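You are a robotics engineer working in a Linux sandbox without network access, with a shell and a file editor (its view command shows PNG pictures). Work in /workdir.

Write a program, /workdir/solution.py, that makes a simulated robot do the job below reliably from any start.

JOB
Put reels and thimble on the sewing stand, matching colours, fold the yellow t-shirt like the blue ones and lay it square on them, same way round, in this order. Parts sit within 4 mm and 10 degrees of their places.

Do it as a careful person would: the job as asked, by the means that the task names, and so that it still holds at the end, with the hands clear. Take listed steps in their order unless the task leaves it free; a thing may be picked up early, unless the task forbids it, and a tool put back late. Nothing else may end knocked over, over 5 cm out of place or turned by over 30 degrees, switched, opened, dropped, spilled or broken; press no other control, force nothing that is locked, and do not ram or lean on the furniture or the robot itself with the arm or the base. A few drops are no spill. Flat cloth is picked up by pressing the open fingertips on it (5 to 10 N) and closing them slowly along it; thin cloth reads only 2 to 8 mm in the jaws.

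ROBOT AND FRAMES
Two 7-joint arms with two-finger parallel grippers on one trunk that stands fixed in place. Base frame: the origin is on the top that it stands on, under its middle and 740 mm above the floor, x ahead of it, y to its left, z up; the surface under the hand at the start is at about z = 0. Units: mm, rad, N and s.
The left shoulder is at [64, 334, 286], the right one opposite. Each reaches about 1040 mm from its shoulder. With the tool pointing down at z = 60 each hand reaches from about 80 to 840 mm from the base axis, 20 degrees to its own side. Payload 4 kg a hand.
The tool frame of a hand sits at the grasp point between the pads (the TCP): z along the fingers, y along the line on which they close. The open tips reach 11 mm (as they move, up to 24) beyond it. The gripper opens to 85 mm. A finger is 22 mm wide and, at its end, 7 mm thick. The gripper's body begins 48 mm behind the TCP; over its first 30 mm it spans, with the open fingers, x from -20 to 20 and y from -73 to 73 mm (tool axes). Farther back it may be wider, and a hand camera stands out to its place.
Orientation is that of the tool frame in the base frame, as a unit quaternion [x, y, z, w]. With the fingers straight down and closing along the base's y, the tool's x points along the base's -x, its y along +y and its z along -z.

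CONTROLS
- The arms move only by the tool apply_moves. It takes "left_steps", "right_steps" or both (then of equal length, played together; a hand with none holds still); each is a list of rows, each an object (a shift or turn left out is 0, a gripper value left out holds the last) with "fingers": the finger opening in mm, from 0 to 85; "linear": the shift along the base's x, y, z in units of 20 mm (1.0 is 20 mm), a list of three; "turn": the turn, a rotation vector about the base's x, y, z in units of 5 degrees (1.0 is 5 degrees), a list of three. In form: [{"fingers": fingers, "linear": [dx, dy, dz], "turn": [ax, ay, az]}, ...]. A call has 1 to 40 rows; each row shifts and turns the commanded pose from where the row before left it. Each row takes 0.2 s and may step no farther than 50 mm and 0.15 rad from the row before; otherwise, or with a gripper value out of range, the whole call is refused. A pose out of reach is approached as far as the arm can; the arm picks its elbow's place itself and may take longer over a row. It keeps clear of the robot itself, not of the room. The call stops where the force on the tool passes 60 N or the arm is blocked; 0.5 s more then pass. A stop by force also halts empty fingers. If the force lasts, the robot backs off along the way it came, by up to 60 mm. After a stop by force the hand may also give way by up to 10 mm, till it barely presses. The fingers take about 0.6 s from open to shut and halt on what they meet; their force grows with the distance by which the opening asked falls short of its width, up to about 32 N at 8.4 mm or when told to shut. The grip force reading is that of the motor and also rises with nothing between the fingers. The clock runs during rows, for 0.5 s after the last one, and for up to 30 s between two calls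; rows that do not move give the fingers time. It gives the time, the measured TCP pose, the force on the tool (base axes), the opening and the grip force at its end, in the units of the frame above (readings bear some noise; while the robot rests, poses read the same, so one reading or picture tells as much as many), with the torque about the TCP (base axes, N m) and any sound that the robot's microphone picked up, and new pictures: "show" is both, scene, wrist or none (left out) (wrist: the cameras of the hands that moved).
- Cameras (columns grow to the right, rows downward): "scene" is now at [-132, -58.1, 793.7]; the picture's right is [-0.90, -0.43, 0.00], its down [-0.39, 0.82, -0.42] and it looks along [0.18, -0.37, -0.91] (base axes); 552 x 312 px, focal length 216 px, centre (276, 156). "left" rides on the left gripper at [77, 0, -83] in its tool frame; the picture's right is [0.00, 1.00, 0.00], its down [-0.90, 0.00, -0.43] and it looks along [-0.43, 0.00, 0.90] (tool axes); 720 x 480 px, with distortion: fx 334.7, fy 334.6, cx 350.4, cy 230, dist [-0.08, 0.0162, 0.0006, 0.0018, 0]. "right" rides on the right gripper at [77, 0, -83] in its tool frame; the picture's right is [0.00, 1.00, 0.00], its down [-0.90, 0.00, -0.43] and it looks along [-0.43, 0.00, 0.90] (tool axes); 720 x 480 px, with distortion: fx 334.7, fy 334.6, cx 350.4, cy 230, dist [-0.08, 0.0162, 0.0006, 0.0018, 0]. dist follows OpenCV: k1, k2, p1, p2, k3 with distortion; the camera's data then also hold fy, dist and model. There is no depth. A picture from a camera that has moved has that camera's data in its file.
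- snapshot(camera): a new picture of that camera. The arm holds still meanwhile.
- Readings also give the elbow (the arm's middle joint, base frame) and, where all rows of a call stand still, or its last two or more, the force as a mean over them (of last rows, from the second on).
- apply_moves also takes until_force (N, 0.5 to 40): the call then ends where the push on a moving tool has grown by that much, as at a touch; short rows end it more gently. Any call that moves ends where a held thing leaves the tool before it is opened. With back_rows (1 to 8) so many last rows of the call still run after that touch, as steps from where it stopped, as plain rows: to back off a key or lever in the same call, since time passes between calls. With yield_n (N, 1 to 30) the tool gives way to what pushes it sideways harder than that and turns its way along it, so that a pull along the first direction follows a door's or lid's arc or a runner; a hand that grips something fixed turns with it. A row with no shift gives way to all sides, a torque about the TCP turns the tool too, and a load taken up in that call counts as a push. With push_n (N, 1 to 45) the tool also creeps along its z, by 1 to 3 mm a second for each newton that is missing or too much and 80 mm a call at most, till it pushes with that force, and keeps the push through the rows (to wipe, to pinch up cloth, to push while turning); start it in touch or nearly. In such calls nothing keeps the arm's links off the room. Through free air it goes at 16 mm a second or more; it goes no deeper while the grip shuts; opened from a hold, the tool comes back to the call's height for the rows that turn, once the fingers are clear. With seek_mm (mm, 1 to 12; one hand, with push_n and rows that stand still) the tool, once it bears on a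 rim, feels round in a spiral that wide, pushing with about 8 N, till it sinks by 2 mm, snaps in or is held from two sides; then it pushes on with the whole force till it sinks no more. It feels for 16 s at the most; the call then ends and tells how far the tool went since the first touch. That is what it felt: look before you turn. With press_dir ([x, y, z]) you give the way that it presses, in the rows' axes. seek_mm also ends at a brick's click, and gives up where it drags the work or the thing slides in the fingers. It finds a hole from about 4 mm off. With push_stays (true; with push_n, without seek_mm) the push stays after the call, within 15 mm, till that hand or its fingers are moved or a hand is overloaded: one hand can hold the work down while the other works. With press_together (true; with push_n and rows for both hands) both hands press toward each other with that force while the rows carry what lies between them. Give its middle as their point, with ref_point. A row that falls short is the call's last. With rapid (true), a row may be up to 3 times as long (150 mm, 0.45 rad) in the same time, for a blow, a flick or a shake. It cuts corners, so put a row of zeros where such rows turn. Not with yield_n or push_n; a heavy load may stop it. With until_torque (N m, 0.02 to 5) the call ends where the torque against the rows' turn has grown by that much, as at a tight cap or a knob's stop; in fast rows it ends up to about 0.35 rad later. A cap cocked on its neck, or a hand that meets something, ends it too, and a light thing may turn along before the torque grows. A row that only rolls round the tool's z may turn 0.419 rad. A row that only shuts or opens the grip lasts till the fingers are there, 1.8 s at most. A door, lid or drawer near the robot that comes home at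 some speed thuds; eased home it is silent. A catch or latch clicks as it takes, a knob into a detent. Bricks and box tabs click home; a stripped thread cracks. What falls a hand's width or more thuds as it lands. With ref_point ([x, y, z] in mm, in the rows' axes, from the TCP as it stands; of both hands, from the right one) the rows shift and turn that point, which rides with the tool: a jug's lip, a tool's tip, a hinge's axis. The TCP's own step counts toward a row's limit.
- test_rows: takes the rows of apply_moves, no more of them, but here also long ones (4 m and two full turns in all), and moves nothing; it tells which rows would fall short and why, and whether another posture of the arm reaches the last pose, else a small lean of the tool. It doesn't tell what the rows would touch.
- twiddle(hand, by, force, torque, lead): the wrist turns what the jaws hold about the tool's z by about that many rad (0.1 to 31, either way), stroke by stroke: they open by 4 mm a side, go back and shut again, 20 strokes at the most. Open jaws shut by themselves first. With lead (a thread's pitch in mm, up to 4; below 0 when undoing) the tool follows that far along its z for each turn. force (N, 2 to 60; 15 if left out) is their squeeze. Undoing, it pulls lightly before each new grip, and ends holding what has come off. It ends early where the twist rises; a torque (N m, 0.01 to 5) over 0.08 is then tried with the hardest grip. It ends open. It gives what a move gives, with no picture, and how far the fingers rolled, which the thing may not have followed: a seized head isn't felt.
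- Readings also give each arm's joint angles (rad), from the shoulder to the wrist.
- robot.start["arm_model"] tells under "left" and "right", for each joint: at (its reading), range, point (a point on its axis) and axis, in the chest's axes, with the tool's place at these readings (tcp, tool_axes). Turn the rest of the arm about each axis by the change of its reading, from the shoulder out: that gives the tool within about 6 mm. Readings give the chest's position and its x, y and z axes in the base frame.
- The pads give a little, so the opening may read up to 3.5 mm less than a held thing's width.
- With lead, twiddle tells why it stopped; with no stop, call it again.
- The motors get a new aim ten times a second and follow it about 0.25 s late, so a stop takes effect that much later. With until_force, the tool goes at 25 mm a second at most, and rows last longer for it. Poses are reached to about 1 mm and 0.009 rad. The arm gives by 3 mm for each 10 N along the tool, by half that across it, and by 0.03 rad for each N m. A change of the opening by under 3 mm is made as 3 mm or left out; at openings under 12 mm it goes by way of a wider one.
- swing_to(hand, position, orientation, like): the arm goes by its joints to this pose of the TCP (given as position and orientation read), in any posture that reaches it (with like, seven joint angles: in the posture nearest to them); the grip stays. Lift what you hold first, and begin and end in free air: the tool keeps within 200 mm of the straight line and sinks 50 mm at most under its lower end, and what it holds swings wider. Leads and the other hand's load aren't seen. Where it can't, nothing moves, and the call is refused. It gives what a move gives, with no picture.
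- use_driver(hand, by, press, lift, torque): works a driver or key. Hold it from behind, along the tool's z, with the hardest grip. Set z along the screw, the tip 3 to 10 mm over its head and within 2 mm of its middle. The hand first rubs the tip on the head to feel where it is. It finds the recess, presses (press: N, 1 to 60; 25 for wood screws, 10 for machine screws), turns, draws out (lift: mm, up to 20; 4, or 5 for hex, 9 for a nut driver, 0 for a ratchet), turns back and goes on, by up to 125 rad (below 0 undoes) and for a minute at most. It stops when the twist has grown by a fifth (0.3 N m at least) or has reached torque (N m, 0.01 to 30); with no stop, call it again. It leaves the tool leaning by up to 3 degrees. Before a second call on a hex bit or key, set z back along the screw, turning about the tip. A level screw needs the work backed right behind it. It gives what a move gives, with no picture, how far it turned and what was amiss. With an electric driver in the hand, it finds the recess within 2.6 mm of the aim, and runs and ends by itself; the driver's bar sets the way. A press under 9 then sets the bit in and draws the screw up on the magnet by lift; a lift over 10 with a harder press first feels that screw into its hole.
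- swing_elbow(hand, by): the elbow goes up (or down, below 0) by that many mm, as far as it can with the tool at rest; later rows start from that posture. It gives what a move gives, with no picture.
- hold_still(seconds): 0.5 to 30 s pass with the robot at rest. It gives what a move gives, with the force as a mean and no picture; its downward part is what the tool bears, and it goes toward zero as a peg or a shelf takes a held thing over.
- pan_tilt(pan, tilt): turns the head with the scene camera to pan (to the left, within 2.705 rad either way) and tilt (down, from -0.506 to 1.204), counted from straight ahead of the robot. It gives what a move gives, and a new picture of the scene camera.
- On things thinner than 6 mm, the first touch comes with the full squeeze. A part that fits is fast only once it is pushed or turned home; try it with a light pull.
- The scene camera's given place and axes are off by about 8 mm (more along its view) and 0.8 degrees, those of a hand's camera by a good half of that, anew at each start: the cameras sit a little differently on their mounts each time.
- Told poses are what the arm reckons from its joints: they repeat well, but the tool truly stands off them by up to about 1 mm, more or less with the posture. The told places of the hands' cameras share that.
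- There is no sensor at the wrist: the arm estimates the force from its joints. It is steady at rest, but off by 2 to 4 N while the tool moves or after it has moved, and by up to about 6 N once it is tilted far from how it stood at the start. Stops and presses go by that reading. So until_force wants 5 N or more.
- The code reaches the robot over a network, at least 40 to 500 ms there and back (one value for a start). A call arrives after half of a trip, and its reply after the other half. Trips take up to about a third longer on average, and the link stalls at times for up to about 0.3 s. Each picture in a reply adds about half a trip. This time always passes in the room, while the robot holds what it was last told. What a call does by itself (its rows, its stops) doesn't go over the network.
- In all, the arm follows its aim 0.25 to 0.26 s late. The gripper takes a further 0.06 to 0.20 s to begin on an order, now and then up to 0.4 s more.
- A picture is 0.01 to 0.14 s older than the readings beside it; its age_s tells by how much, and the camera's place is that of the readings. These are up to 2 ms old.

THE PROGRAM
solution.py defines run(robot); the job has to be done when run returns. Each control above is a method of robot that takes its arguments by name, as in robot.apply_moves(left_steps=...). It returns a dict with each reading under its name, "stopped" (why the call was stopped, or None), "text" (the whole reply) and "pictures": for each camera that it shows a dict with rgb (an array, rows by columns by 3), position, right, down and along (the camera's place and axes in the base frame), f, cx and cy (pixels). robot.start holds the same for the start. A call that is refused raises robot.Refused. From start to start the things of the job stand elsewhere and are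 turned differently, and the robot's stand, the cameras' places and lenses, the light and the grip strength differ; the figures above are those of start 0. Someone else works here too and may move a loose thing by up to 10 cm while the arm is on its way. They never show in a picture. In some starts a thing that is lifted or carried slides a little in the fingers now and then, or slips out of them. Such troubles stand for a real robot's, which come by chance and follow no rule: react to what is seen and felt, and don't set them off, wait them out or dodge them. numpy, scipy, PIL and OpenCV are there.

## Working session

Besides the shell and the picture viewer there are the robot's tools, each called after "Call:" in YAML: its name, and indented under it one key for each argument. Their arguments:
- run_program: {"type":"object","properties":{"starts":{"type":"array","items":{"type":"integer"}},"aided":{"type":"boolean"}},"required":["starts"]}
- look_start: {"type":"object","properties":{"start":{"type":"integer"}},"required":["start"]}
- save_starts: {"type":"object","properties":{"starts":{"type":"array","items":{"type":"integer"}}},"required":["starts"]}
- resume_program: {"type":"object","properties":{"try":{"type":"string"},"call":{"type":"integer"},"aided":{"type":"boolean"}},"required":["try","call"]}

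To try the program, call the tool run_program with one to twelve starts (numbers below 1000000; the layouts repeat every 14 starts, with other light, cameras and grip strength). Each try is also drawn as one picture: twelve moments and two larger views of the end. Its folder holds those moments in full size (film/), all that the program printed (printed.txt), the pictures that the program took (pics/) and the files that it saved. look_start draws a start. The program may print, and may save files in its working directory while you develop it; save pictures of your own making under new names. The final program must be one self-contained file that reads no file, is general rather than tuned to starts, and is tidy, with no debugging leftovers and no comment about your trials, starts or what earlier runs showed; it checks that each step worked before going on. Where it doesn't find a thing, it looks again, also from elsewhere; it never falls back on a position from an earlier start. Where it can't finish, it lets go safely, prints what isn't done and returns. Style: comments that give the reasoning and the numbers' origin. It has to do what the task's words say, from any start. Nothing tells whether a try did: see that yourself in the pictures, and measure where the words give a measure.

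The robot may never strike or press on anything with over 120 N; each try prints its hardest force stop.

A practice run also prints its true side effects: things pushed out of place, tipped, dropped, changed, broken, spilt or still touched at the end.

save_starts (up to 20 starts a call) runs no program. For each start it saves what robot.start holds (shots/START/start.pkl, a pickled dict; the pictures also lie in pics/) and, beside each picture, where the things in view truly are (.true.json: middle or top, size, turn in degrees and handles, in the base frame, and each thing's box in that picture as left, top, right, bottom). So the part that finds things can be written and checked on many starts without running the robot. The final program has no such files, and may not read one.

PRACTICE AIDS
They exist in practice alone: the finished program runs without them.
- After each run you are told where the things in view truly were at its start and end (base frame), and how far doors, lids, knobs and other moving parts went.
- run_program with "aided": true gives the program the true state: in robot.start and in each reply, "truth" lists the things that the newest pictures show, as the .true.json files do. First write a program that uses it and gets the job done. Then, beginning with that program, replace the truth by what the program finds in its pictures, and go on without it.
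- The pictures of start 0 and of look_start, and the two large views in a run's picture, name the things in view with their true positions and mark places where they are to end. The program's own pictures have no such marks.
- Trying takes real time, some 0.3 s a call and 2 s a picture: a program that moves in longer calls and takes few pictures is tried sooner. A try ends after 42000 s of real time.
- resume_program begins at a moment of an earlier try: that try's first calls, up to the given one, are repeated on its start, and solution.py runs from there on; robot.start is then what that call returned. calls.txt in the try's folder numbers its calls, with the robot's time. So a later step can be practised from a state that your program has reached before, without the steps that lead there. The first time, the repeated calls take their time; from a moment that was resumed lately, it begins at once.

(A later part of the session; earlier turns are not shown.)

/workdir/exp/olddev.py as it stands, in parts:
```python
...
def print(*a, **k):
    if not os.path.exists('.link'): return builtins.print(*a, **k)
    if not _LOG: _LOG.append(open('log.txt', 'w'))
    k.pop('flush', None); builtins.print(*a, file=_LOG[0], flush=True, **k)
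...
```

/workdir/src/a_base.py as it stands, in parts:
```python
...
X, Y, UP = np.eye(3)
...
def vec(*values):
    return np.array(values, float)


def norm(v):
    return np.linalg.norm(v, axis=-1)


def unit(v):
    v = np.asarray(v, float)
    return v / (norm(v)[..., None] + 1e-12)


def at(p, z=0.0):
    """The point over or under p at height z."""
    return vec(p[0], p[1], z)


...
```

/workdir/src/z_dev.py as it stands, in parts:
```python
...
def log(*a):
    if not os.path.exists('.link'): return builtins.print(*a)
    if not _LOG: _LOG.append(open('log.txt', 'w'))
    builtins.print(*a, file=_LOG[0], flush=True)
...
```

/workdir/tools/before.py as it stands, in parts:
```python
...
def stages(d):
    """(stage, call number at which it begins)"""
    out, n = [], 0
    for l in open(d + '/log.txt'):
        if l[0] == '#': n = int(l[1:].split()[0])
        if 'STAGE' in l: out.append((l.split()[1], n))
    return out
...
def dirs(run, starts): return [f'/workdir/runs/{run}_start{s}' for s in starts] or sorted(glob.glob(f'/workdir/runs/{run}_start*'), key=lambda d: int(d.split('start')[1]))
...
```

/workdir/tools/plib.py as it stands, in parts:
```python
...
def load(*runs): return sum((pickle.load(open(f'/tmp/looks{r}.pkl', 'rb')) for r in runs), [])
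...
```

```bash
cd /workdir && cat > /tmp/hm.py <<'E'
import sys; A = sys.argv[1:]
exec(open('/workdir/tools/before.py').read().split("if __name__ ==")[0])
for run in A:
  for d in dirs(run, []):
    S = stages(d) + [('', 1e9)]; J = [(f, json.load(open(f))) for f in sorted(glob.glob(d + '/v*.json'))]; L = open(d + '/log.txt').read().split('\n')
    for (name, n), (_, m) in zip(S, S[1:]):
        if name != 'finish': continue
        pre = [j for f, j in J if j['call'] <= n][-1]['truth']['yellow t-shirt']
        hang = [j for f, j in J if n < j['call'] <= m and 'hang' in f]
        pl = [l for l in L if l[:1] == '#' and n < int(l[1:].split()[0]) <= m and ' pinch ' in l and ' l:' in l and ' r:' in l]
        if not hang or not pl: continue
        l = pl[-1]; P = [vec(*eval(x)) for x in re.findall(r'[lr]:(\[[^\]]*\])', l)]; w = re.findall(r' w([\d.]+)', l); N = vec(*pre['neck'])
        if norm(P[0] - N) > norm(P[1] - N): P = P[::-1]; w = w[::-1]
        u = unit(at(P[0] - P[1])); v = np.cross(UP, u); v *= -np.sign(v @ (N - P[0])); M = np.array([u, v, UP])
        C = sorted([M @ (vec(*p) - at(P[0])) for p in pre['own_corners'][:2]], key=lambda c: -c[1]); e = np.interp(0, [C[1][1], C[0][1]], [C[1][0], C[0][0]])
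        t = hang[0]['truth']['yellow t-shirt']; z = max(p[2] for p in t['own_corners'][:2]) - hang[0]['st']['left_position'][2]
        print(d[-11:], n, 'caught' if z > -150 else 'MISSED', w, np.int_([P[0][2], P[1][2]]), 'hem at', round(e), np.int_(C).tolist(), 'neck', np.int_(M @ (N - at(P[0]))), [x for x in re.findall(r'F(\[[^\]]*\])', l)])
E
python3 /tmp/hm.py 025 022 020 019 018 2>&1 | sort -k3,3 -s | cut -c1-200
```

```text
025_start31 203 MISSED ['3.2', '5.2'] [34 34] hem at 21 [[20, 54, 2], [27, -240, 2]] neck [ 42 -83   3] ['[-0.8,0.9,-1.4]', '[0.2,-0.4,-0.3]']
025_start43 111 MISSED ['3.2', '4.4'] [33 34] hem at 18 [[21, 55, 2], [3, -218, 1]] neck [ 42 -80   6] ['[-0.3,0.1,-0.6]', '[-0.2,0.8,-1.4]']
025_start43 186 MISSED ['4.4', '2.4'] [35 35] hem at 17 [[16, 32, 2], [19, -262, 2]] neck [ 36 -81   8] ['[-0.2,1.0,-1.0]', '[-1.1,-0.1,-1.7]']
025_start43 270 MISSED ['3.2', '4.8'] [34 35] hem at 26 [[29, 66, 2], [12, -232, 2]] neck [ 33 -81   4] ['[-0.2,1.8,-0.2]', '[-0.2,-0.5,-1.5]']
025_start46 149 MISSED ['3.2', '5.2'] [34 34] hem at 16 [[17, 47, 2], [10, -254, 5]] neck [ 41 -83   2] ['[-1.3,0.0,-0.9]', '[-0.2,1.1,-1.5]']
025_start51 281 MISSED ['3.5', '2.9'] [34 34] hem at 37 [[39, 53, 10], [25, -247, 2]] neck [ 33 -77   8] ['[-0.2,0.5,-2.4]', '[-2.5,-1.0,-1.1]']
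025_start53 352 MISSED ['3.6', '4.8'] [36 37] hem at 29 [[28, 39, 3], [30, -266, 2]] neck [ 43 -86   5] ['[-0.6,0.5,-1.0]', '[1.9,-1.0,-4.5]']
025_start64 174 MISSED ['3.1', '3.6'] [36 37] hem at 29 [[27, 77, 6], [33, -247, 2]] neck [ 44 -82   6] ['[-2.4,1.4,-2.5]', '[0.5,1.2,-0.4]']
/020_start0 142 MISSED ['3.2', '3.2'] [77 77] hem at -103 [[-103, -174, 2], [57, -442, 1]] neck [ -52 -335    2] ['[1.9,-1.6,0.0]', '[-1.0,-0.3,-1.0]']
/020_start8 286 MISSED ['3.2', '3.6'] [36 33] hem at -9 [[-14, 67, 2], [8, -229, 1]] neck [ 50 -72   2] ['[4.3,0.2,-0.3]', '[-5.3,-0.6,0.2]']
020_start26 162 MISSED ['3.7', '2.8'] [76 76] hem at 31 [[31, -163, 2], [122, -430, 2]] neck [ 117 -259    2] ['[-0.8,-0.5,0.3]', '[0.3,1.0,-0.2]']
/019_start6 132 MISSED ['3.6', '2.8'] [35 37] hem at -34 [[-37, 60, 2], [-22, -218, 2]] neck [ 32 -86   2] ['[0.0,-0.6,0.2]', '[-2.0,-0.6,-0.6]']
/019_start6 200 MISSED ['4.4', '2.8'] [35 36] hem at -53 [[-57, 30, 2], [-14, -266, 2]] neck [ 32 -85   2] ['[-0.6,0.2,0.5]', '[0.1,0.5,-0.9]']
025_start28 156 caught ['3.5', '3.1'] [34 34] hem at 30 [[33, 62, 8], [19, -238, 2]] neck [ 36 -84   6] ['[0.2,-0.8,0.5]', '[1.7,0.5,0.0]']
025_start28 232 caught ['7.0', '3.5'] [36 36] hem at 34 [[30, 89, 2], [41, -227, 2]] neck [ 49 -72   3] ['[-0.4,1.4,3.1]', '[0.7,1.0,0.4]']
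025_start28 295 caught ['5.9', '4.3'] [35 36] hem at 20 [[27, 83, 2], [0, -200, 6]] neck [ 42 -68   5] ['[-0.1,1.0,1.0]', '[2.6,1.0,-0.6]']
025_start43 366 caught ['7.6', '4.4'] [35 35] hem at 36 [[39, 74, 4], [27, -227, 2]] neck [ 42 -79   8] ['[0.5,1.3,-1.2]', '[-0.1,0.4,-2.6]']
025_start51 351 caught ['6.1', '3.8'] [34 34] hem at 35 [[39, 76, 12], [19, -234, 2]] neck [ 33 -75   8] ['[-0.3,0.7,1.3]', '[-1.0,-0.4,-1.1]']
025_start52 167 caught ['5.7', '2.7'] [36 36] hem at 6 [[2, 26, 1], [32, -227, 2]] neck [ 60 -83   2] ['[-0.8,1.1,0.9]', '[1.0,-1.3,-1.7]']
025_start52 286 caught ['6.3', '3.1'] [36 36] hem at 25 [[29, 67, 6], [5, -250, 8]] neck [ 55 -80   2] ['[-0.2,-0.1,-0.3]', '[0.2,-3.1,-2.5]']
025_start52 370 caught ['5.7', '3.1'] [36 36] hem at 26 [[30, 101, 2], [15, -206, 3]] neck [ 41 -75   2] ['[-0.1,-0.2,-1.1]', '[1.7,2.2,-0.7]']
025_start68 129 caught ['6.1', '3.1'] [34 36] hem at 30 [[32, 99, 2], [24, -200, 2]] neck [ 47 -75   4] ['[-0.5,-0.5,-1.0]', '[-1.4,-1.4,0.3]']
025_start68 259 caught ['4.4', '3.7'] [35 35] hem at 32 [[33, 99, 2], [28, -209, 4]] neck [ 42 -78   6] ['[0.5,-0.9,-1.2]', '[-0.8,-2.9,0.0]']
025_start69 168 caught ['6.0', '4.8'] [34 34] hem at 37 [[36, 82, 12], [37, -212, 2]] neck [ 37 -81   7] ['[0.8,0.8,-0.2]', '[0.4,0.2,-2.7]']
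025_start69 343 caught ['3.9', '3.7'] [34 35] hem at 31 [[33, 65, 10], [23, -251, 2]] neck [ 30 -80   7] ['[0.4,1.1,0.1]', '[-1.2,-1.0,-2.5]']
022_start25 165 caught ['4.0', '2.9'] [36 36] hem at 30 [[30, 49, 2], [30, -233, 6]] neck [ 45 -80   5] ['[-1.0,-2.6,0.5]', '[-0.2,-1.3,0.7]']
022_start44 148 caught ['4.4', '4.4'] [35 35] hem at 15 [[14, 65, 2], [19, -245, 2]] neck [ 37 -78   3] ['[0.4,-0.2,-0.1]', '[-0.6,-0.4,-0.1]']
22_start174 119 caught ['5.2', '4.1'] [34 34] hem at 4 [[-10, 76, 1], [39, -188, 2]] neck [ 37 -77   7] ['[-0.1,0.5,2.2]', '[0.0,0.7,0.2]']
/020_start1 125 caught ['3.2', '3.6'] [76 76] hem at -26 [[-26, -193, 1], [-12, -488, 2]] neck [ -64 -304    2] ['[-1.2,0.8,-0.8]', '[-1.6,0.4,-2.7]']
/020_start2 192 caught ['3.2', '3.2'] [78 77] hem at -15 [[-14, -172, 7], [26, -461, 2]] neck [  45 -299    2] ['[-4.3,-1.6,-0.9]', '[6.3,1.0,-0.6]']
/020_start3 240 caught ['4.3', '4.9'] [78 77] hem at -32 [[-31, -266, 2], [115, -521, 2]] neck [   0 -414    2] ['[2.5,-0.7,0.3]', '[-2.1,0.0,0.0]']
/020_start6 120 caught ['4.8', '6.8'] [36 34] hem at 9 [[13, 92, 2], [-1, -191, 2]] neck [ 40 -78   2] ['[3.3,0.2,-0.2]', '[-5.6,-0.8,-0.9]']
/020_start9 227 caught ['3.2', '3.2'] [77 76] hem at -8 [[-8, -160, 2], [56, -438, 2]] neck [ -24 -292    2] ['[-0.2,0.7,-1.3]', '[1.5,0.2,-1.3]']
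020_start12 237 caught ['3.3', '3.3'] [77 76] hem at 43 [[42, -155, 2], [142, -422, 2]] neck [ 119 -278    2] ['[-0.9,-2.5,0.2]', '[-1.9,0.8,-0.1]']
020_start13 213 caught ['4.3', '4.3'] [34 34] hem at 10 [[12, 79, 3], [3, -219, 3]] neck [ 33 -81   2] ['[-0.5,0.4,0.1]', '[-0.2,2.4,-0.5]']
020_start15 130 caught ['2.4', '3.5'] [76 76] hem at -34 [[-33, -181, 2], [-12, -473, 2]] neck [ -59 -322    2] ['[0.2,-0.5,-0.8]', '[-2.0,-2.4,-1.4]']
```

```bash
cd /workdir && wc -l src/* && cat src/i_shirt.py
```

```text
   108 src/a_base.py
   392 src/b_motion.py
   233 src/c_camera.py
   288 src/d_find.py
   112 src/e_scene.py
   271 src/f_parts.py
   158 src/g_outline.py
   171 src/h_pair.py
   333 src/i_shirt.py
    20 src/y_run.py
    53 src/z_dev.py
  2139 total


# ---------------------------------------------------------------- folding

PRM = dict(open=36, half=80, slack=2, mid=33, last=22, hem=218, pat=10, least=1.5)


class Folding:
    """Spreads the yellow shirt, folds its hem under, and folds its sides under while laying it on the pile.

    Every stage is a pinch with both hands, a lift and a lay; what comes next is decided anew from pictures.
    """

    def __init__(self, scene):
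        self.scene, self.body, self.pair = scene, scene.body, Pair(scene)
        self.brink = scene.table.edges[1, 0] + Table.RIM - 5   # where cloth begins to bend over the front edge
        self.spots, self.pile, self.home, self.lane = scene.cloth, None, None, None
        self.stale = 0      # grows with each stage and mishap since the shirt was last taken up as a heap

    # ---- looking

    def roughly(self, name):
        """Where the pile or the shirt is thought to be.  The note is used up: if it was wrong, the top is searched."""
        if name not in self.spots:
            self.scene.note_cloth(self.scene.survey())
        self.body.room.things.pop("shirt", None)
        if name not in self.spots:
            raise Trouble(f"the {name} is not to be seen")
        return at(self.spots.pop(name))

    def view_pile(self, spot, kind):
        """The top shirt's outline, at the height where its rounded sides are widest.  The yellow
        one stands highest at its lower edge, so the camera goes nearly over that edge."""
        z, slant, sides = (PILE_HEIGHT + 14, 0.18, [self.pile[2] - np.pi / 2]) if kind == YELLOW else (PILE_HEIGHT - 4, 0, YAWS)
        return Patch([self.scene.look_at(at(spot, z), slant, 430, sides, (0.27, 0.27))], spot, kind, z)

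    def find_pile(self, kind=BLUE):
        """Measures the pile's pose from the outline of its top shirt."""
        spot = self.roughly("pile")
        for _ in range(2):
            patch = self.view_pile(spot, kind)
            pose, score = patch.matches(lambda poses, slack: patch.fit(FOLDED, poses, slack), 14 if kind == YELLOW else 4)[0]
            log('   PILE', pose * (1, 1, 57.3), round(score, 2))
            if score > 0.3 and norm(at(patch.middle - spot)) < 50:
                return self.note_pile(pose)
            spot = patch.middle
        raise Trouble("the pile's outline is not clear")

    def note_pile(self, pose):
        spots = placed(combinations((-62, 0, 62), (-25, -78, -132, -185), [0]), pose)
        self.pile, self.spots["pile"] = pose, spots.mean(0)
        self.body.room.things["pile"] = [(x, y, 38, PILE_HEIGHT + 3) for x, y, _ in spots]

    def look(self):
        for _ in range(3):
            spot = self.roughly("shirt")
            patch = Patch(self.scene.overlook(spot), spot, YELLOW, brink=self.brink)
            self.spots["shirt"] = patch.middle
            if norm(patch.middle - spot) < 70:
                break
        hanging = patch.rim[patch.rim[:, 0] > self.brink + 8]
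        if len(hanging) > 40:
            outside = self.scene.look_at(vec(self.brink + Plan.BEND, hanging[:, 1].mean(), -40), 0.85, 330, [0])
            patch = Patch(patch.views + [outside], spot, YELLOW, brink=self.brink)
        return patch

    # ---- the pile

    def push(self, goal, kind):
        """Slides the pile till its middle is near a goal.  Two fingertips on the lower shirt's side keep it square."""
        body = self.body
        for _ in range(5):
            middle, axes = placed((0, -FOLD_LENGTH / 2, 0), self.pile), turn(UP, self.pile[2]).T[:2]
            ways = axes @ (goal - middle)
            k = np.abs(ways).argmax()
            length, along = abs(ways[k]), np.sign(ways[k]) * axes[k]
            if length < 28:
                return
            # The fingers lean so that they stay clear of a shirt on top; their corners are 10 mm ahead then.
            touch = middle - ((FOLD_HALF, FOLD_LENGTH / 2)[k] + 12) * along
            keys = [Key(at(touch + d * along, z), leaning(bearing(along), 0.55), 85, (25, 2, 25), finger_reach(85), z > 20)
                    for d, z in ((-30, 130), (-30, 9), (length, 9), (length - 30, 9), (length - 30, 130))]
            body.room.things.pop("pile", None)
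            hand = min(HANDS, key=lambda h: sum(body.posture(h, key)[1] for key in keys))
            log('   PUSH', hand, round(length), along, [round(body.posture(hand, key)[1], 2) for key in keys])
            body.make_way(hand, keys)
            body.travel(hand, keys[0])
            self.spots["pile"] = middle + length * along
            try:
                body.move({hand: keys[1:]}, step=14)
            finally:
                self.find_pile(kind)
        raise Trouble("the pile does not slide as it should")

    def prepare(self):
        """Finds the pile.  One that lies beyond an arm's foot is out of the other arm's reach (88 cm, with the
        fingers leaning by 45 degrees at its far side), so for the time of the work it is slid to the front of that foot."""
        self.find_pile()
        if self.home is None:
            self.home = self.spots["pile"]
        near, far = sorted((at(arm.shoulder) for arm in self.body.arm.values()), key=lambda foot: norm(foot - self.home))
        if norm(far - self.home) > 880 or (abs(self.home[1]) > abs(near[1]) and self.home[0] < near[0] + 130):
            self.push(near + (190, 205 * np.sign(near[1]), 0), BLUE)
        self.find_lane()

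    # ---- spreading

    def find_lane(self):
        """The middle of a strip of the top, along y, on which either hand can trail the shirt."""
        poses = self.scene.table.spots(20, margin=60)
        strip = placed(combinations((-90, 0, 90), np.linspace(-230, 230, 7), [30]), poses)
        gaps = np.minimum(self.body.room.gap(strip), self.scene.table.inside(strip))
        reach = self.pair.awkward(laid_out([Line(0, 0, 0, 0, 220), Line(0, 0, 0, 0, 0), Line(0, 0, 500, 0, -180)], poses))
        self.lane = poses[np.argmin(reach + ((np.maximum(50 - gaps, 0) / 50) ** 2).sum(1))]

    def free(self, points):
        """Whether cloth can be pinched there: on the flat of the top, with room for the fingers."""
        gap = self.body.room.gap
        return (self.scene.table.inside(points) > -8) & (gap(points) > 28) & (gap(points + 90 * UP) > 50)

    def approach(self, spots, opening):
        """Brings a hand over the easiest of some (hand, spot); gives that hand and its grip."""
        body = self.body
        options = [(grip_cost(body, h, key) + 0.02 * norm(turn_between(body.axes(h), key.R)), h, key) for h, spot in spots
                   for key in [Key(spot, leaning(yaw), opening, LEVEL, BITE) for yaw in YAWS[::4]]]
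        _, hand, key = cheapest(options)
        body.make_way(hand, [key])
        body.travel(hand, key._replace(p=at(key.p, 160)))
        return hand, key

    def grab(self, patch):
        """Takes the shirt anywhere, feeling for it, and from there by a corner."""
        body, spots = self.body, patch.inner(0)[::7]
        room = np.minimum(patch.depth(spots), 30) + 0.3 * np.minimum(body.room.gap(spots), 130)
        spot = spots[np.argmax(room - 0.02 * norm(spots - self.lane) + np.minimum(self.scene.table.inside(spots), 0))]
        hand, key = self.approach([(h, at(spot, 50 if body.room.gap(spot) > 0 else 115)) for h in HANDS], 45)
        body.move({hand: key})
        body.shift({hand: -min(key.p[2], 75) * UP}, step=5, until_force=12)
        body.grip([hand], 0)
        if not self.pair.holds(hand):
            raise Trouble("the fingers shut on nothing")
        return self.trail(hand, 330)

    def trail(self, hand, length):
        """Lets the shirt hang from one hand and draws it along the lane; the other hand takes its far end."""
        body, other = self.body, OTHER[hand]

        def keys(*rows, ahead=0):
            return [Key(at(self.lane + ahead * X + SIDE[hand] * along * Y, z), DOWN, fingers, LOOSE, BITE) for along, z, fingers in rows]

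        self.spots["shirt"] = self.lane
        if body.position(hand)[2] < 200 and norm(at(body.position(hand) - self.lane) * (3, 1, 0)) > 330:
            body.move({hand: Key(at(body.position(hand), 260), None, None, LOOSE)})  # or it would sweep over other things
        body.move({hand: keys((40, max(length - 170, 240), None)), other: keys((-200, 240, None), ahead=25)})
        reply = body.move({hand: keys((-200, length + 30, None), (40, length - 110, None), (270, 170, None)),
                           other: keys((-450, 330, 85), (-300, 280, 85), (-120, 220, 85), ahead=50)}, show="wrist")
        points = Patch([self.scene.eyes.view(other, reply["pictures"][other])], self.lane, YELLOW).inner(0)
        away = norm(points - at(body.position(hand))) * ((points - body.position(hand))[:, 1] * SIDE[hand] < 0)
        end = at(points[away > away.max() - 8].mean(0))
        inward = unit(at(body.position(hand) - end))
        self.pair.pinch({other: Key(end + 5 * inward, leaning(bearing(inward) - SIDE[hand] * np.pi / 2), 30, LEVEL, BITE)})
        return other

    def aloft(self, half):
        return Line(*self.lane[:2], 330, 0, half)

    def stretch(self):
        """Pulls the hands apart till the cloth between them is taut; gives its length."""
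        self.body.shift({h: SIDE[h] * max(280 - self.pair.line().half, 1) * Y for h in HANDS}, step=4, until_force=6)
        log('   LENGTH', round(2 * self.pair.line().half))
        return 2 * self.pair.line().half

    def spread(self, hand):
        """From one corner, takes the farthest other one too and lays the shirt down between them.  That is mostly
        its diagonal, which shows collar and sleeves, or the line from cuff to cuff."""
        self.pair.yaws = dict.fromkeys(HANDS, 0.0)
        self.trail(hand, 500)
        self.body.move(self.pair.keys([self.aloft(self.pair.line().half - 5)]))
        self.stretch()
        self.draw_in(cuffs=False)

    def spread_from(self, spots):
        hand, key = self.approach(spots, 30)
        self.pair.pinch({hand: key})
        self.spread(hand)

    def draw_in(self, cuffs):
        """Lays the stretched shirt down toward the robot."""
        pair, options = self.pair, []
        # Where the top is narrow, a hem may hang over its edge; collar and sleeves must not, so the rest is heaped.
        for height in (25, 68) if cuffs else (25, 68, 105):
            way = ((-380, 355), (-270, 230), (0, height), (0, min(height, 68)))
            path = [Line(0, y, z, -np.pi / 2, pair.line().half - 12) for y, z in way]
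            sites = (pair.sites(path, [(-335, 160, 0), (-120, 160, 0), (-60, 215, 15), (10, 250, 25)], 0.9) if cuffs
                     else pair.sites(path, [(height - 310, 140, 15), (-60, 240, 10), (10, 250, 10)]))
            options += [(cost + height / 20, laid_out(path, site)) for cost, site in sites]
        best = (np.inf, None)
        for cost, lines in sorted(options, key=lambda option: option[0]):
            best = cheapest([best, (cost + self.body.effort(pair.keys(lines[:3]), best[0] - cost), lines)])
        lines = best[1]
        log('   SITE', vec(*[o[0] for o in options]), round(best[0], 1), lines[-2])
        self.spots["shirt"] = at(0.38 * lines[0] + 0.62 * lines[-1])
        pair.lay(pair.sweep(pair.line(), lines[0]), lines)

    def flatten(self, patch, pose, face):
        """Hung from its cuffs and drawn in, the shirt lies flat; front up, if its right cuff is in the right hand."""
        pair, fold = self.pair, None
        cuffs = {h: cuff for h in HANDS if (cuff := patch.cuff(pose, face * SIDE[h], self.free)) is not None}
        if not cuffs:
            raise Trouble("neither sleeve lies free")
        log('   CUFFS', face, {h: np.int_(seen_from(p, pose))[:2].tolist() for h, p in cuffs.items()})
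        take = line_through(*cuffs.values()) if len(cuffs) == 2 else None
        if take and take.half > 170 and abs(take.angle) < 2.2:
            cost, *fold = pair.plan([(vec(*take), np.array([self.aloft(take.half - 5)]))], patch.middle, 6 + 2 * self.stale, twist=0)
            log('   CHOSEN', round(cost, 1), round(take.angle, 2))
        if not fold:
            # The arms would have to cross.  Hung from one cuff, though, the shirt offers the other hand its other side.
            return self.spread_from(cuffs.items())
        pair.yaws = fold[0]
        pair.take(take, 30)
        self.body.move(pair.keys(pair.route(take, patch.middle, fold[2][0])))
        return self.draw_in(cuffs=True) if self.stretch() > 370 else self.spread("left")

    # ---- folding

    def fold(self, middle, opening, least, yaws, take, lines):
        self.pair.yaws = yaws
        self.pair.take(Line(*take), opening, least)
        self.spots["shirt"] = at(0.33 * lines[0] + 0.67 * lines[-1])
        self.pair.lay(self.pair.route(take, middle, lines[0]), lines)

    def halve(self, pose, corners):
        """Lifts the flat shirt across its middle and lays it down with the hem half under the collar half."""
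        order, hem = 1 if np.sin(pose[2]) < 0 else -1, PRM['hem']
        take = laid_out([line_through(*(corners + hem * Y)[::order])], pose)[0]
        path = [Line(0, y, z, order * np.pi / 2, take[4] - PRM['slack']) for y, z in ((hem + 44, hem + 14), (hem - 25, hem - 40), (0, 22))]
        middle, best = placed((0, hem, 0), pose), (np.inf,)
        for cost, site in sorted(self.pair.sites(path, [(-12, 160, 20), (60, 215, 10), (180, 175, 0), (hem, 100, 0)]), key=lambda option: option[0]):
            lines = laid_out(path, site)
            if abs(site[1]) < 160:
                # Wrists keep 30 cm from their shoulders; between the arms' feet they meet unless they lean ahead.
                lines[:, 5] = np.clip(1.1 - lines[:, 0] / 300, 0, 0.85)
            effort, *fold = self.pair.plan([(take, lines)], middle, best[0] - cost)
            if fold:
                neck = vec(*placed((0, FOLD_LENGTH, 0), site)[:2], site[2])
                after = self.plan_sides(neck, lambda x: -FOLD_LENGTH, best[0] - cost - effort)[0]
                best = cheapest([best, (cost + effort + after, fold)])
                log('   OPTION', site * (1, 1, 57.3), vec(cost, effort, after))
        log('   CHOSEN', round(best[0], 1), vec(*best[1][0].values()), best[1][2][-1][[0, 1, 3]])
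        self.fold(middle, PRM['mid'], 1.5, *best[1])

    def plan_sides(self, pose, bottom_at, bound=np.inf):
        """A plan to lift the halved shirt along the line of one side fold and lay it on the pile, both sides under."""
        half, folds = PRM['half'], []
        way = [(150, 360), (90, 272), (-28, 258), (-97, 187), (-40, 135), (20, 78), (60, 52), (half, PRM['last'])]
        for side, order in combinations((1, -1), (1, -1)):
            bottom = bottom_at(side * half)
            target = vec(*placed((0, -(bottom + FOLD_LENGTH) / 2 + 5, 0), self.pile)[:2], self.pile[2])

            def line(x, z):
                return line_through(*[vec(side * x, y, z) for y in (min(-34, 383 + 2 * bottom), bottom + 16)][::int(order)])

            lines = laid_out([line(x, PILE_HEIGHT + z) for x, z in way], target)
            lines[:-1, 4] -= 2
            folds.append((laid_out([line(half, 0)], pose)[0], lines))
        return self.pair.plan(folds, placed((0, -110, 0), pose), bound)

    def finish(self, patch, pose):
        cost, *fold = self.plan_sides(pose, lambda x: patch.span(pose, [x])[1][0])
        log('   CHOSEN', round(cost, 1), vec(*fold[0].values()), fold[1][[0, 1, 3]], fold[2][-1][[0, 1, 3]])
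        self.fold(placed((0, -110, 0), pose), PRM['open'], PRM['least'], *fold)

    # ---- the whole

    def neat(self):
        """Whether the shirt lies on the pile as asked."""
        patch = self.view_pile(placed((0, -FOLD_LENGTH / 2, 0), self.pile), YELLOW)
        self.spots["shirt"], flaws = patch.middle, patch.flaws(self.pile)
        log('   NEAT', {k: round(float(v), 2) for k, v in flaws.items()})
        return max(flaws.values()) < 1

    def advance(self):
        """Takes the shirt one stage on from how it lies; tells whether it is done."""
        if self.lane is None:
            self.prepare()
        patch = self.look()
        self.stale += 1
        if self.stale > 9 or patch.area < 55000:    # a heap; the halved shirt covers 75000 square mm
            self.stale = 0
            self.spread(self.grab(patch))
            return False
        if (pose := patch.halved()) is not None:
            self.find_pile()
            self.finish(patch, pose)
            self.stale = 9
            return self.body.persist(self.neat)
        pose, face = patch.collar()
        if face >= 0 and (waist := patch.waist()):
            self.halve(*waist)
        elif face:
            self.flatten(patch, pose, face)
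        else:
            self.spread_from([(h, patch.sleeve(self.free)) for h in HANDS])
        return False

    def put_down(self):
        """Lowers the shirt, if it hangs, onto the lane and lets go.  Only one hand keeps it, so it cannot be torn."""
        body = self.body
        keeps = sorted((h for h in HANDS if self.pair.holds(h) and body.position(h)[2] > 80), key=lambda h: h in body.jammed)[:1]
        with suppress(Trouble):
            body.grip([h for h in HANDS if h not in keeps], 30)
            if keeps:
                self.spots["shirt"] = self.lane
                body.persist(lambda: body.move({h: [Key(at(self.lane + SIDE[h] * 120 * Y, z), DOWN, None, LOOSE)
                                                    for z in (300, 70 if h in keeps else 300)] for h in HANDS}))
        with suppress(Trouble):
            self.pair.let_go(HANDS)

    def run(self):
        """Tells whether the shirt ends folded on the pile."""
        done = False
        for _ in range(40):
            try:
                self.body.unjam()
                if done := self.advance():
                    break
            except Trouble as trouble:
                log('   TROUBLE', trouble)
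                self.stale += 2
                self.put_down()
        if self.home is not None:
            self.body.persist(lambda: self.push(self.home, YELLOW if done else BLUE))
        return done
```

```bash
cd /workdir && cat src/h_pair.py
```

```text
# ---------------------------------------------------------------- cloth in two hands

# Both hands, as the ends of a line: they are `half` mm to either side of (x, y, z) and face along
# `angle`, with the wrists leaning ahead by `lean` and the left hand `rise` mm above the middle.
Line = namedtuple("Line", "x y z angle half lean rise", defaults=(0, 0))
LEVEL = (25, 1, 3)      # firmness that keeps both fingertips equally high
LOOSE = (1, 1, 3)


def ends(lines, hand):
    x, y, z, angle, half, _, rise = np.moveaxis(np.asarray(lines, float), -1, 0)
    return np.stack([x, y, z], -1) + SIDE[hand] * np.stack([-half * np.sin(angle), half * np.cos(angle), rise], -1)


def line_through(left, right):
    across = (left - right) / 2
    return Line(*(left + right) / 2, wrap(bearing(across) - np.pi / 2), norm(across[:2]), 0, across[2])


def laid_out(lines, poses):
    """Lines that are given in a shirt's frame, for the shirt at one pose or at many."""
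    lines, poses = np.asarray(lines, float), np.asarray(poses, float)
    result = lines + np.zeros(poses.shape[:-1] + (1, 1))
    result[..., :3], result[..., 3] = placed(lines[:, :3], poses), wrap(lines[:, 3] + poses[..., 2:])
    return result


class Pair:
    """Pinches cloth and carries it in both hands."""

    def __init__(self, scene):
        self.body, self.table = scene.body, scene.table
        self.yaws = dict.fromkeys(HANDS, 0.0)   # where each hand's camera is, counted from the line's angle

    def line(self):
        return line_through(*(self.body.position(h, BITE) for h in HANDS))

    def holds(self, hand):
        return 0.6 < self.body.opening(hand) < 22

    def keys(self, lines, yaws=None, opening=None):
        """Waypoints for carrying cloth or, with an opening, for pinching it."""
        ways = {h: [] for h in HANDS}
        for line in lines:
            # Aloft, hands that are one behind the other lean to their own sides, so that the forearms do not cross.
            ahead = unit(sum(unit(at(line) - at(arm.shoulder)) for arm in self.body.arm.values()))
            spread = max(85 - line[4] * toward(line[3]) @ ahead, 0) / 310 * np.clip(line[2] / 150 - 0.7, 0, 1)
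            for h, yaw in (yaws or self.yaws).items():
                R = turn(ahead, -SIDE[h] * spread) @ turn(UP, line[3]) @ turn(Y, line[5]) @ leaning(yaw)
                ways[h].append(Key(ends(line, h), R, opening, LEVEL if opening else LOOSE, BITE, bool(opening)))
        return ways

    def sweep(self, first, last):
        """Lines from one to another, bowed out so that hands and hanging cloth pass in front of mast and feet."""
        def cramped(line):
            cloth = np.linspace(ends(line, "left"), ends(line, "right"), 7)
            return (norm(cloth[:, None, :2] - np.array(self.body.room.fixed)[:, :2]).min() < 190
                    or any(norm(at(ends(line, h) - arm.shoulder)) < 300 for h, arm in self.body.arm.items()))

        first, last = vec(*first), vec(*last)
        count = int(max(abs(last[3] - first[3]) / 0.5, norm(last[:2] - first[:2]) / 110)) + 1
        lines = np.linspace(first, last, count + 1)[1:]
        for line in lines[:-1]:
            while cramped(line):
                line[0] += 10
        return list(lines)

    # ---- planning

    def awkward(self, lines):
        """A quick measure of how hard some lines are to reach, good enough to rank thousands of sites."""
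        cost = (np.maximum(np.abs(lines[..., 1]) - 300, 0) / 130) ** 2  # far aside, the next stage is out of reach
        for hand, arm in self.body.arm.items():
            points = ends(lines, hand)
            near, far = norm(points[..., :2] - arm.shoulder[:2]), norm(points + 150 * UP - arm.shoulder)
            cost += (np.maximum(290 - near, 0) / 120) ** 4 + (np.maximum(far - 700, 0) / 230) ** 4
            cost += (np.maximum(80 - self.body.room.gap(points + 90 * UP), 0) / 30) ** 2
            cost += (np.maximum(35 - self.body.room.gap(points), 0) / 10) ** 2
            cost += (np.maximum(130 - points[..., 0], 0) / 30) ** 2  # in front of mast and feet
            cost += 6 * sum(norm(points - p) < 50 for p in self.body.missed[hand])
        return cost.sum(-1)

    def sites(self, path, shape, droop=0.0):
        """For each of a few directions, the best place at which to lay cloth along a path, as (cost, pose).  The rows
        of `shape` give, for some y of the path's frame, the cloth's half width and how little an overlap matters there.
        Of an overhang at the front edge, the share `droop` is forgiven."""
        along, halves, spares = np.transpose(shape)
        cloth = np.array([(s * np.interp(y, along, halves), y, 0) for s in np.linspace(-1, 1, 9)
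                          for y in np.linspace(along[0], along[-1], 6)])
        floor = Plan([], self.table.middle, 900, cell=10.0, z=10.0)
        free = np.float32(np.minimum(self.body.room.gap(floor.points), self.table.inside(floor.points) + self.table.RIM))
        for angle in np.linspace(-0.7, 0.7, 7):
            poses = self.table.spots(15, [angle - path[-1].angle], margin=-10)
            poses = poses[poses[:, 0] > 100]
            points = placed(cloth, poses)
            points[..., 0] -= droop * np.maximum(points[..., 0] - self.table.edges[1, 0], 0)
            gaps = sample(free, floor.cells(points)) + np.interp(cloth[:, 1], along, spares)
            costs = ((np.maximum(20 - gaps, 0) / 15) ** 2 + (np.maximum(80 - gaps, 0) / 200) ** 2).sum(1)
            costs += self.awkward(laid_out(path, poses))
            yield costs.min(), poses[costs.argmin()]

    def route(self, take, middle, start):
        """Lines that peel cloth up toward its middle and carry it, hanging, to where its laying starts."""
        take, start = Line(*take), Line(*start)
        x, y = (middle[:2] + take[:2]) / 2
        # With one hand behind the other, the near one would rise into the other's forearm: they turn aside.
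        inward = abs(np.sin(take.angle)) * (np.clip(y, -200, 200) - y)
        top = start._replace(x=max(x, take.x), y=y + inward, z=start.z + 25, angle=np.clip(take.angle, -1, 1))
        return [top._replace(x=x, y=y + inward / 2, z=take.z + 130), top, *self.sweep(top, start)]

    def plan(self, folds, middle, bound=np.inf, twist=np.pi / 2):
        """The easiest way to make one of some folds, each a line to pinch and lines to lay: (cost, yaws, *fold).
        The fingers close at the angle `twist` to the line."""
        options = []
        for take, lay in folds:
            for yaws in combinations(*[(twist, twist - np.pi)] * 2):
                yaws = dict(zip(HANDS, yaws))
                grips, keys = self.keys([take], yaws, 30), self.keys([*self.route(take, middle, lay[0]), *lay[1::2]], yaws)
                ways = {h: grips[h] + keys[h] for h in HANDS}
                options.append((self.body.effort(grips), ways, yaws, take, lay))
        best = (bound,)
        for _, ways, *fold in sorted(options, key=lambda option: option[0]):
            best = cheapest([best, (self.body.effort(ways, best[0]), *fold)])
        return best

    # ---- moving

    def pinch(self, grips, least=1.5):
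        """Sets the open fingertips on cloth that lies at each key's height, and shuts them on `least` mm or more of it."""
        body, hands = self.body, list(grips)
        for heights, deeper in (((110, 40), 0.5), ((40,), 2.5)):
            body.move({h: [grips[h]._replace(p=grips[h].p + z * UP) for z in heights] for h in hands})
            rows = {}
            for h in hands:
                # The lowest corner of the shut fingers is to graze what lies under the cloth.
                depth = body.position(h, TIP - deeper)[2] - 11 * abs(body.axes(h)[2, 0]) - grips[h].p[2]
                rises = [-0.4 * depth] * 2 + [-0.1 * depth] * 2 + [0.05] * 6 + [5] * 2
                rows[h] = [{"linear": [0, 0, float(rise) / 20], "fingers": grips[h].fingers * (k < 5)} for k, rise in enumerate(rises)]
            body.play(rows)
            hands = [h for h in hands if not self.holds(h) or body.opening(h) < least]
            if not hands:
                return
        self.let_go(grips)
        raise Trouble("the fingers shut on too little")

    def take(self, line, opening, least=1.5):
        """Pinches with both hands at the ends of a line."""
        here, grips = self.line(), {h: keys[0] for h, keys in self.keys([line], opening=opening).items()}
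        way = self.sweep(here._replace(half=max(here.half, 150)), line._replace(z=line.z + 200, half=max(line.half, 150)))
        self.body.move({h: [key._replace(p=ends(over, h), firm=LOOSE) for over in way[len(way) // 2 - 1:]]
                        for h, key in grips.items()})
        self.pinch(grips, least)

    def lay(self, route, lines):
        """Carries the cloth along a route and lays it down."""
        self.body.move(self.keys(route))
        PEEK('hang')
        self.body.move(self.keys(lines[1:]), step=28)
        PEEK('laid')
        self.let_go(HANDS)
        here = self.line()
        if abs(here.angle) > 0.8:
            # One behind the other, neither hand could leave by itself.
            way = self.sweep(here._replace(z=200, half=max(here.half, 120)), Line(max(here.x, 300), here.y, 300, 0, 150))
            self.body.move({h: [Key(ends(line, h), DOWN, None, LOOSE, BITE) for line in way[len(way) // 2 - 1:]] for h in HANDS})

    def let_go(self, hands, opening=30):
        self.body.grip(hands, opening)
        self.body.shift({h: 30 * UP - 50 * self.body.axes(h)[:, 2] for h in hands}, step=28)
```

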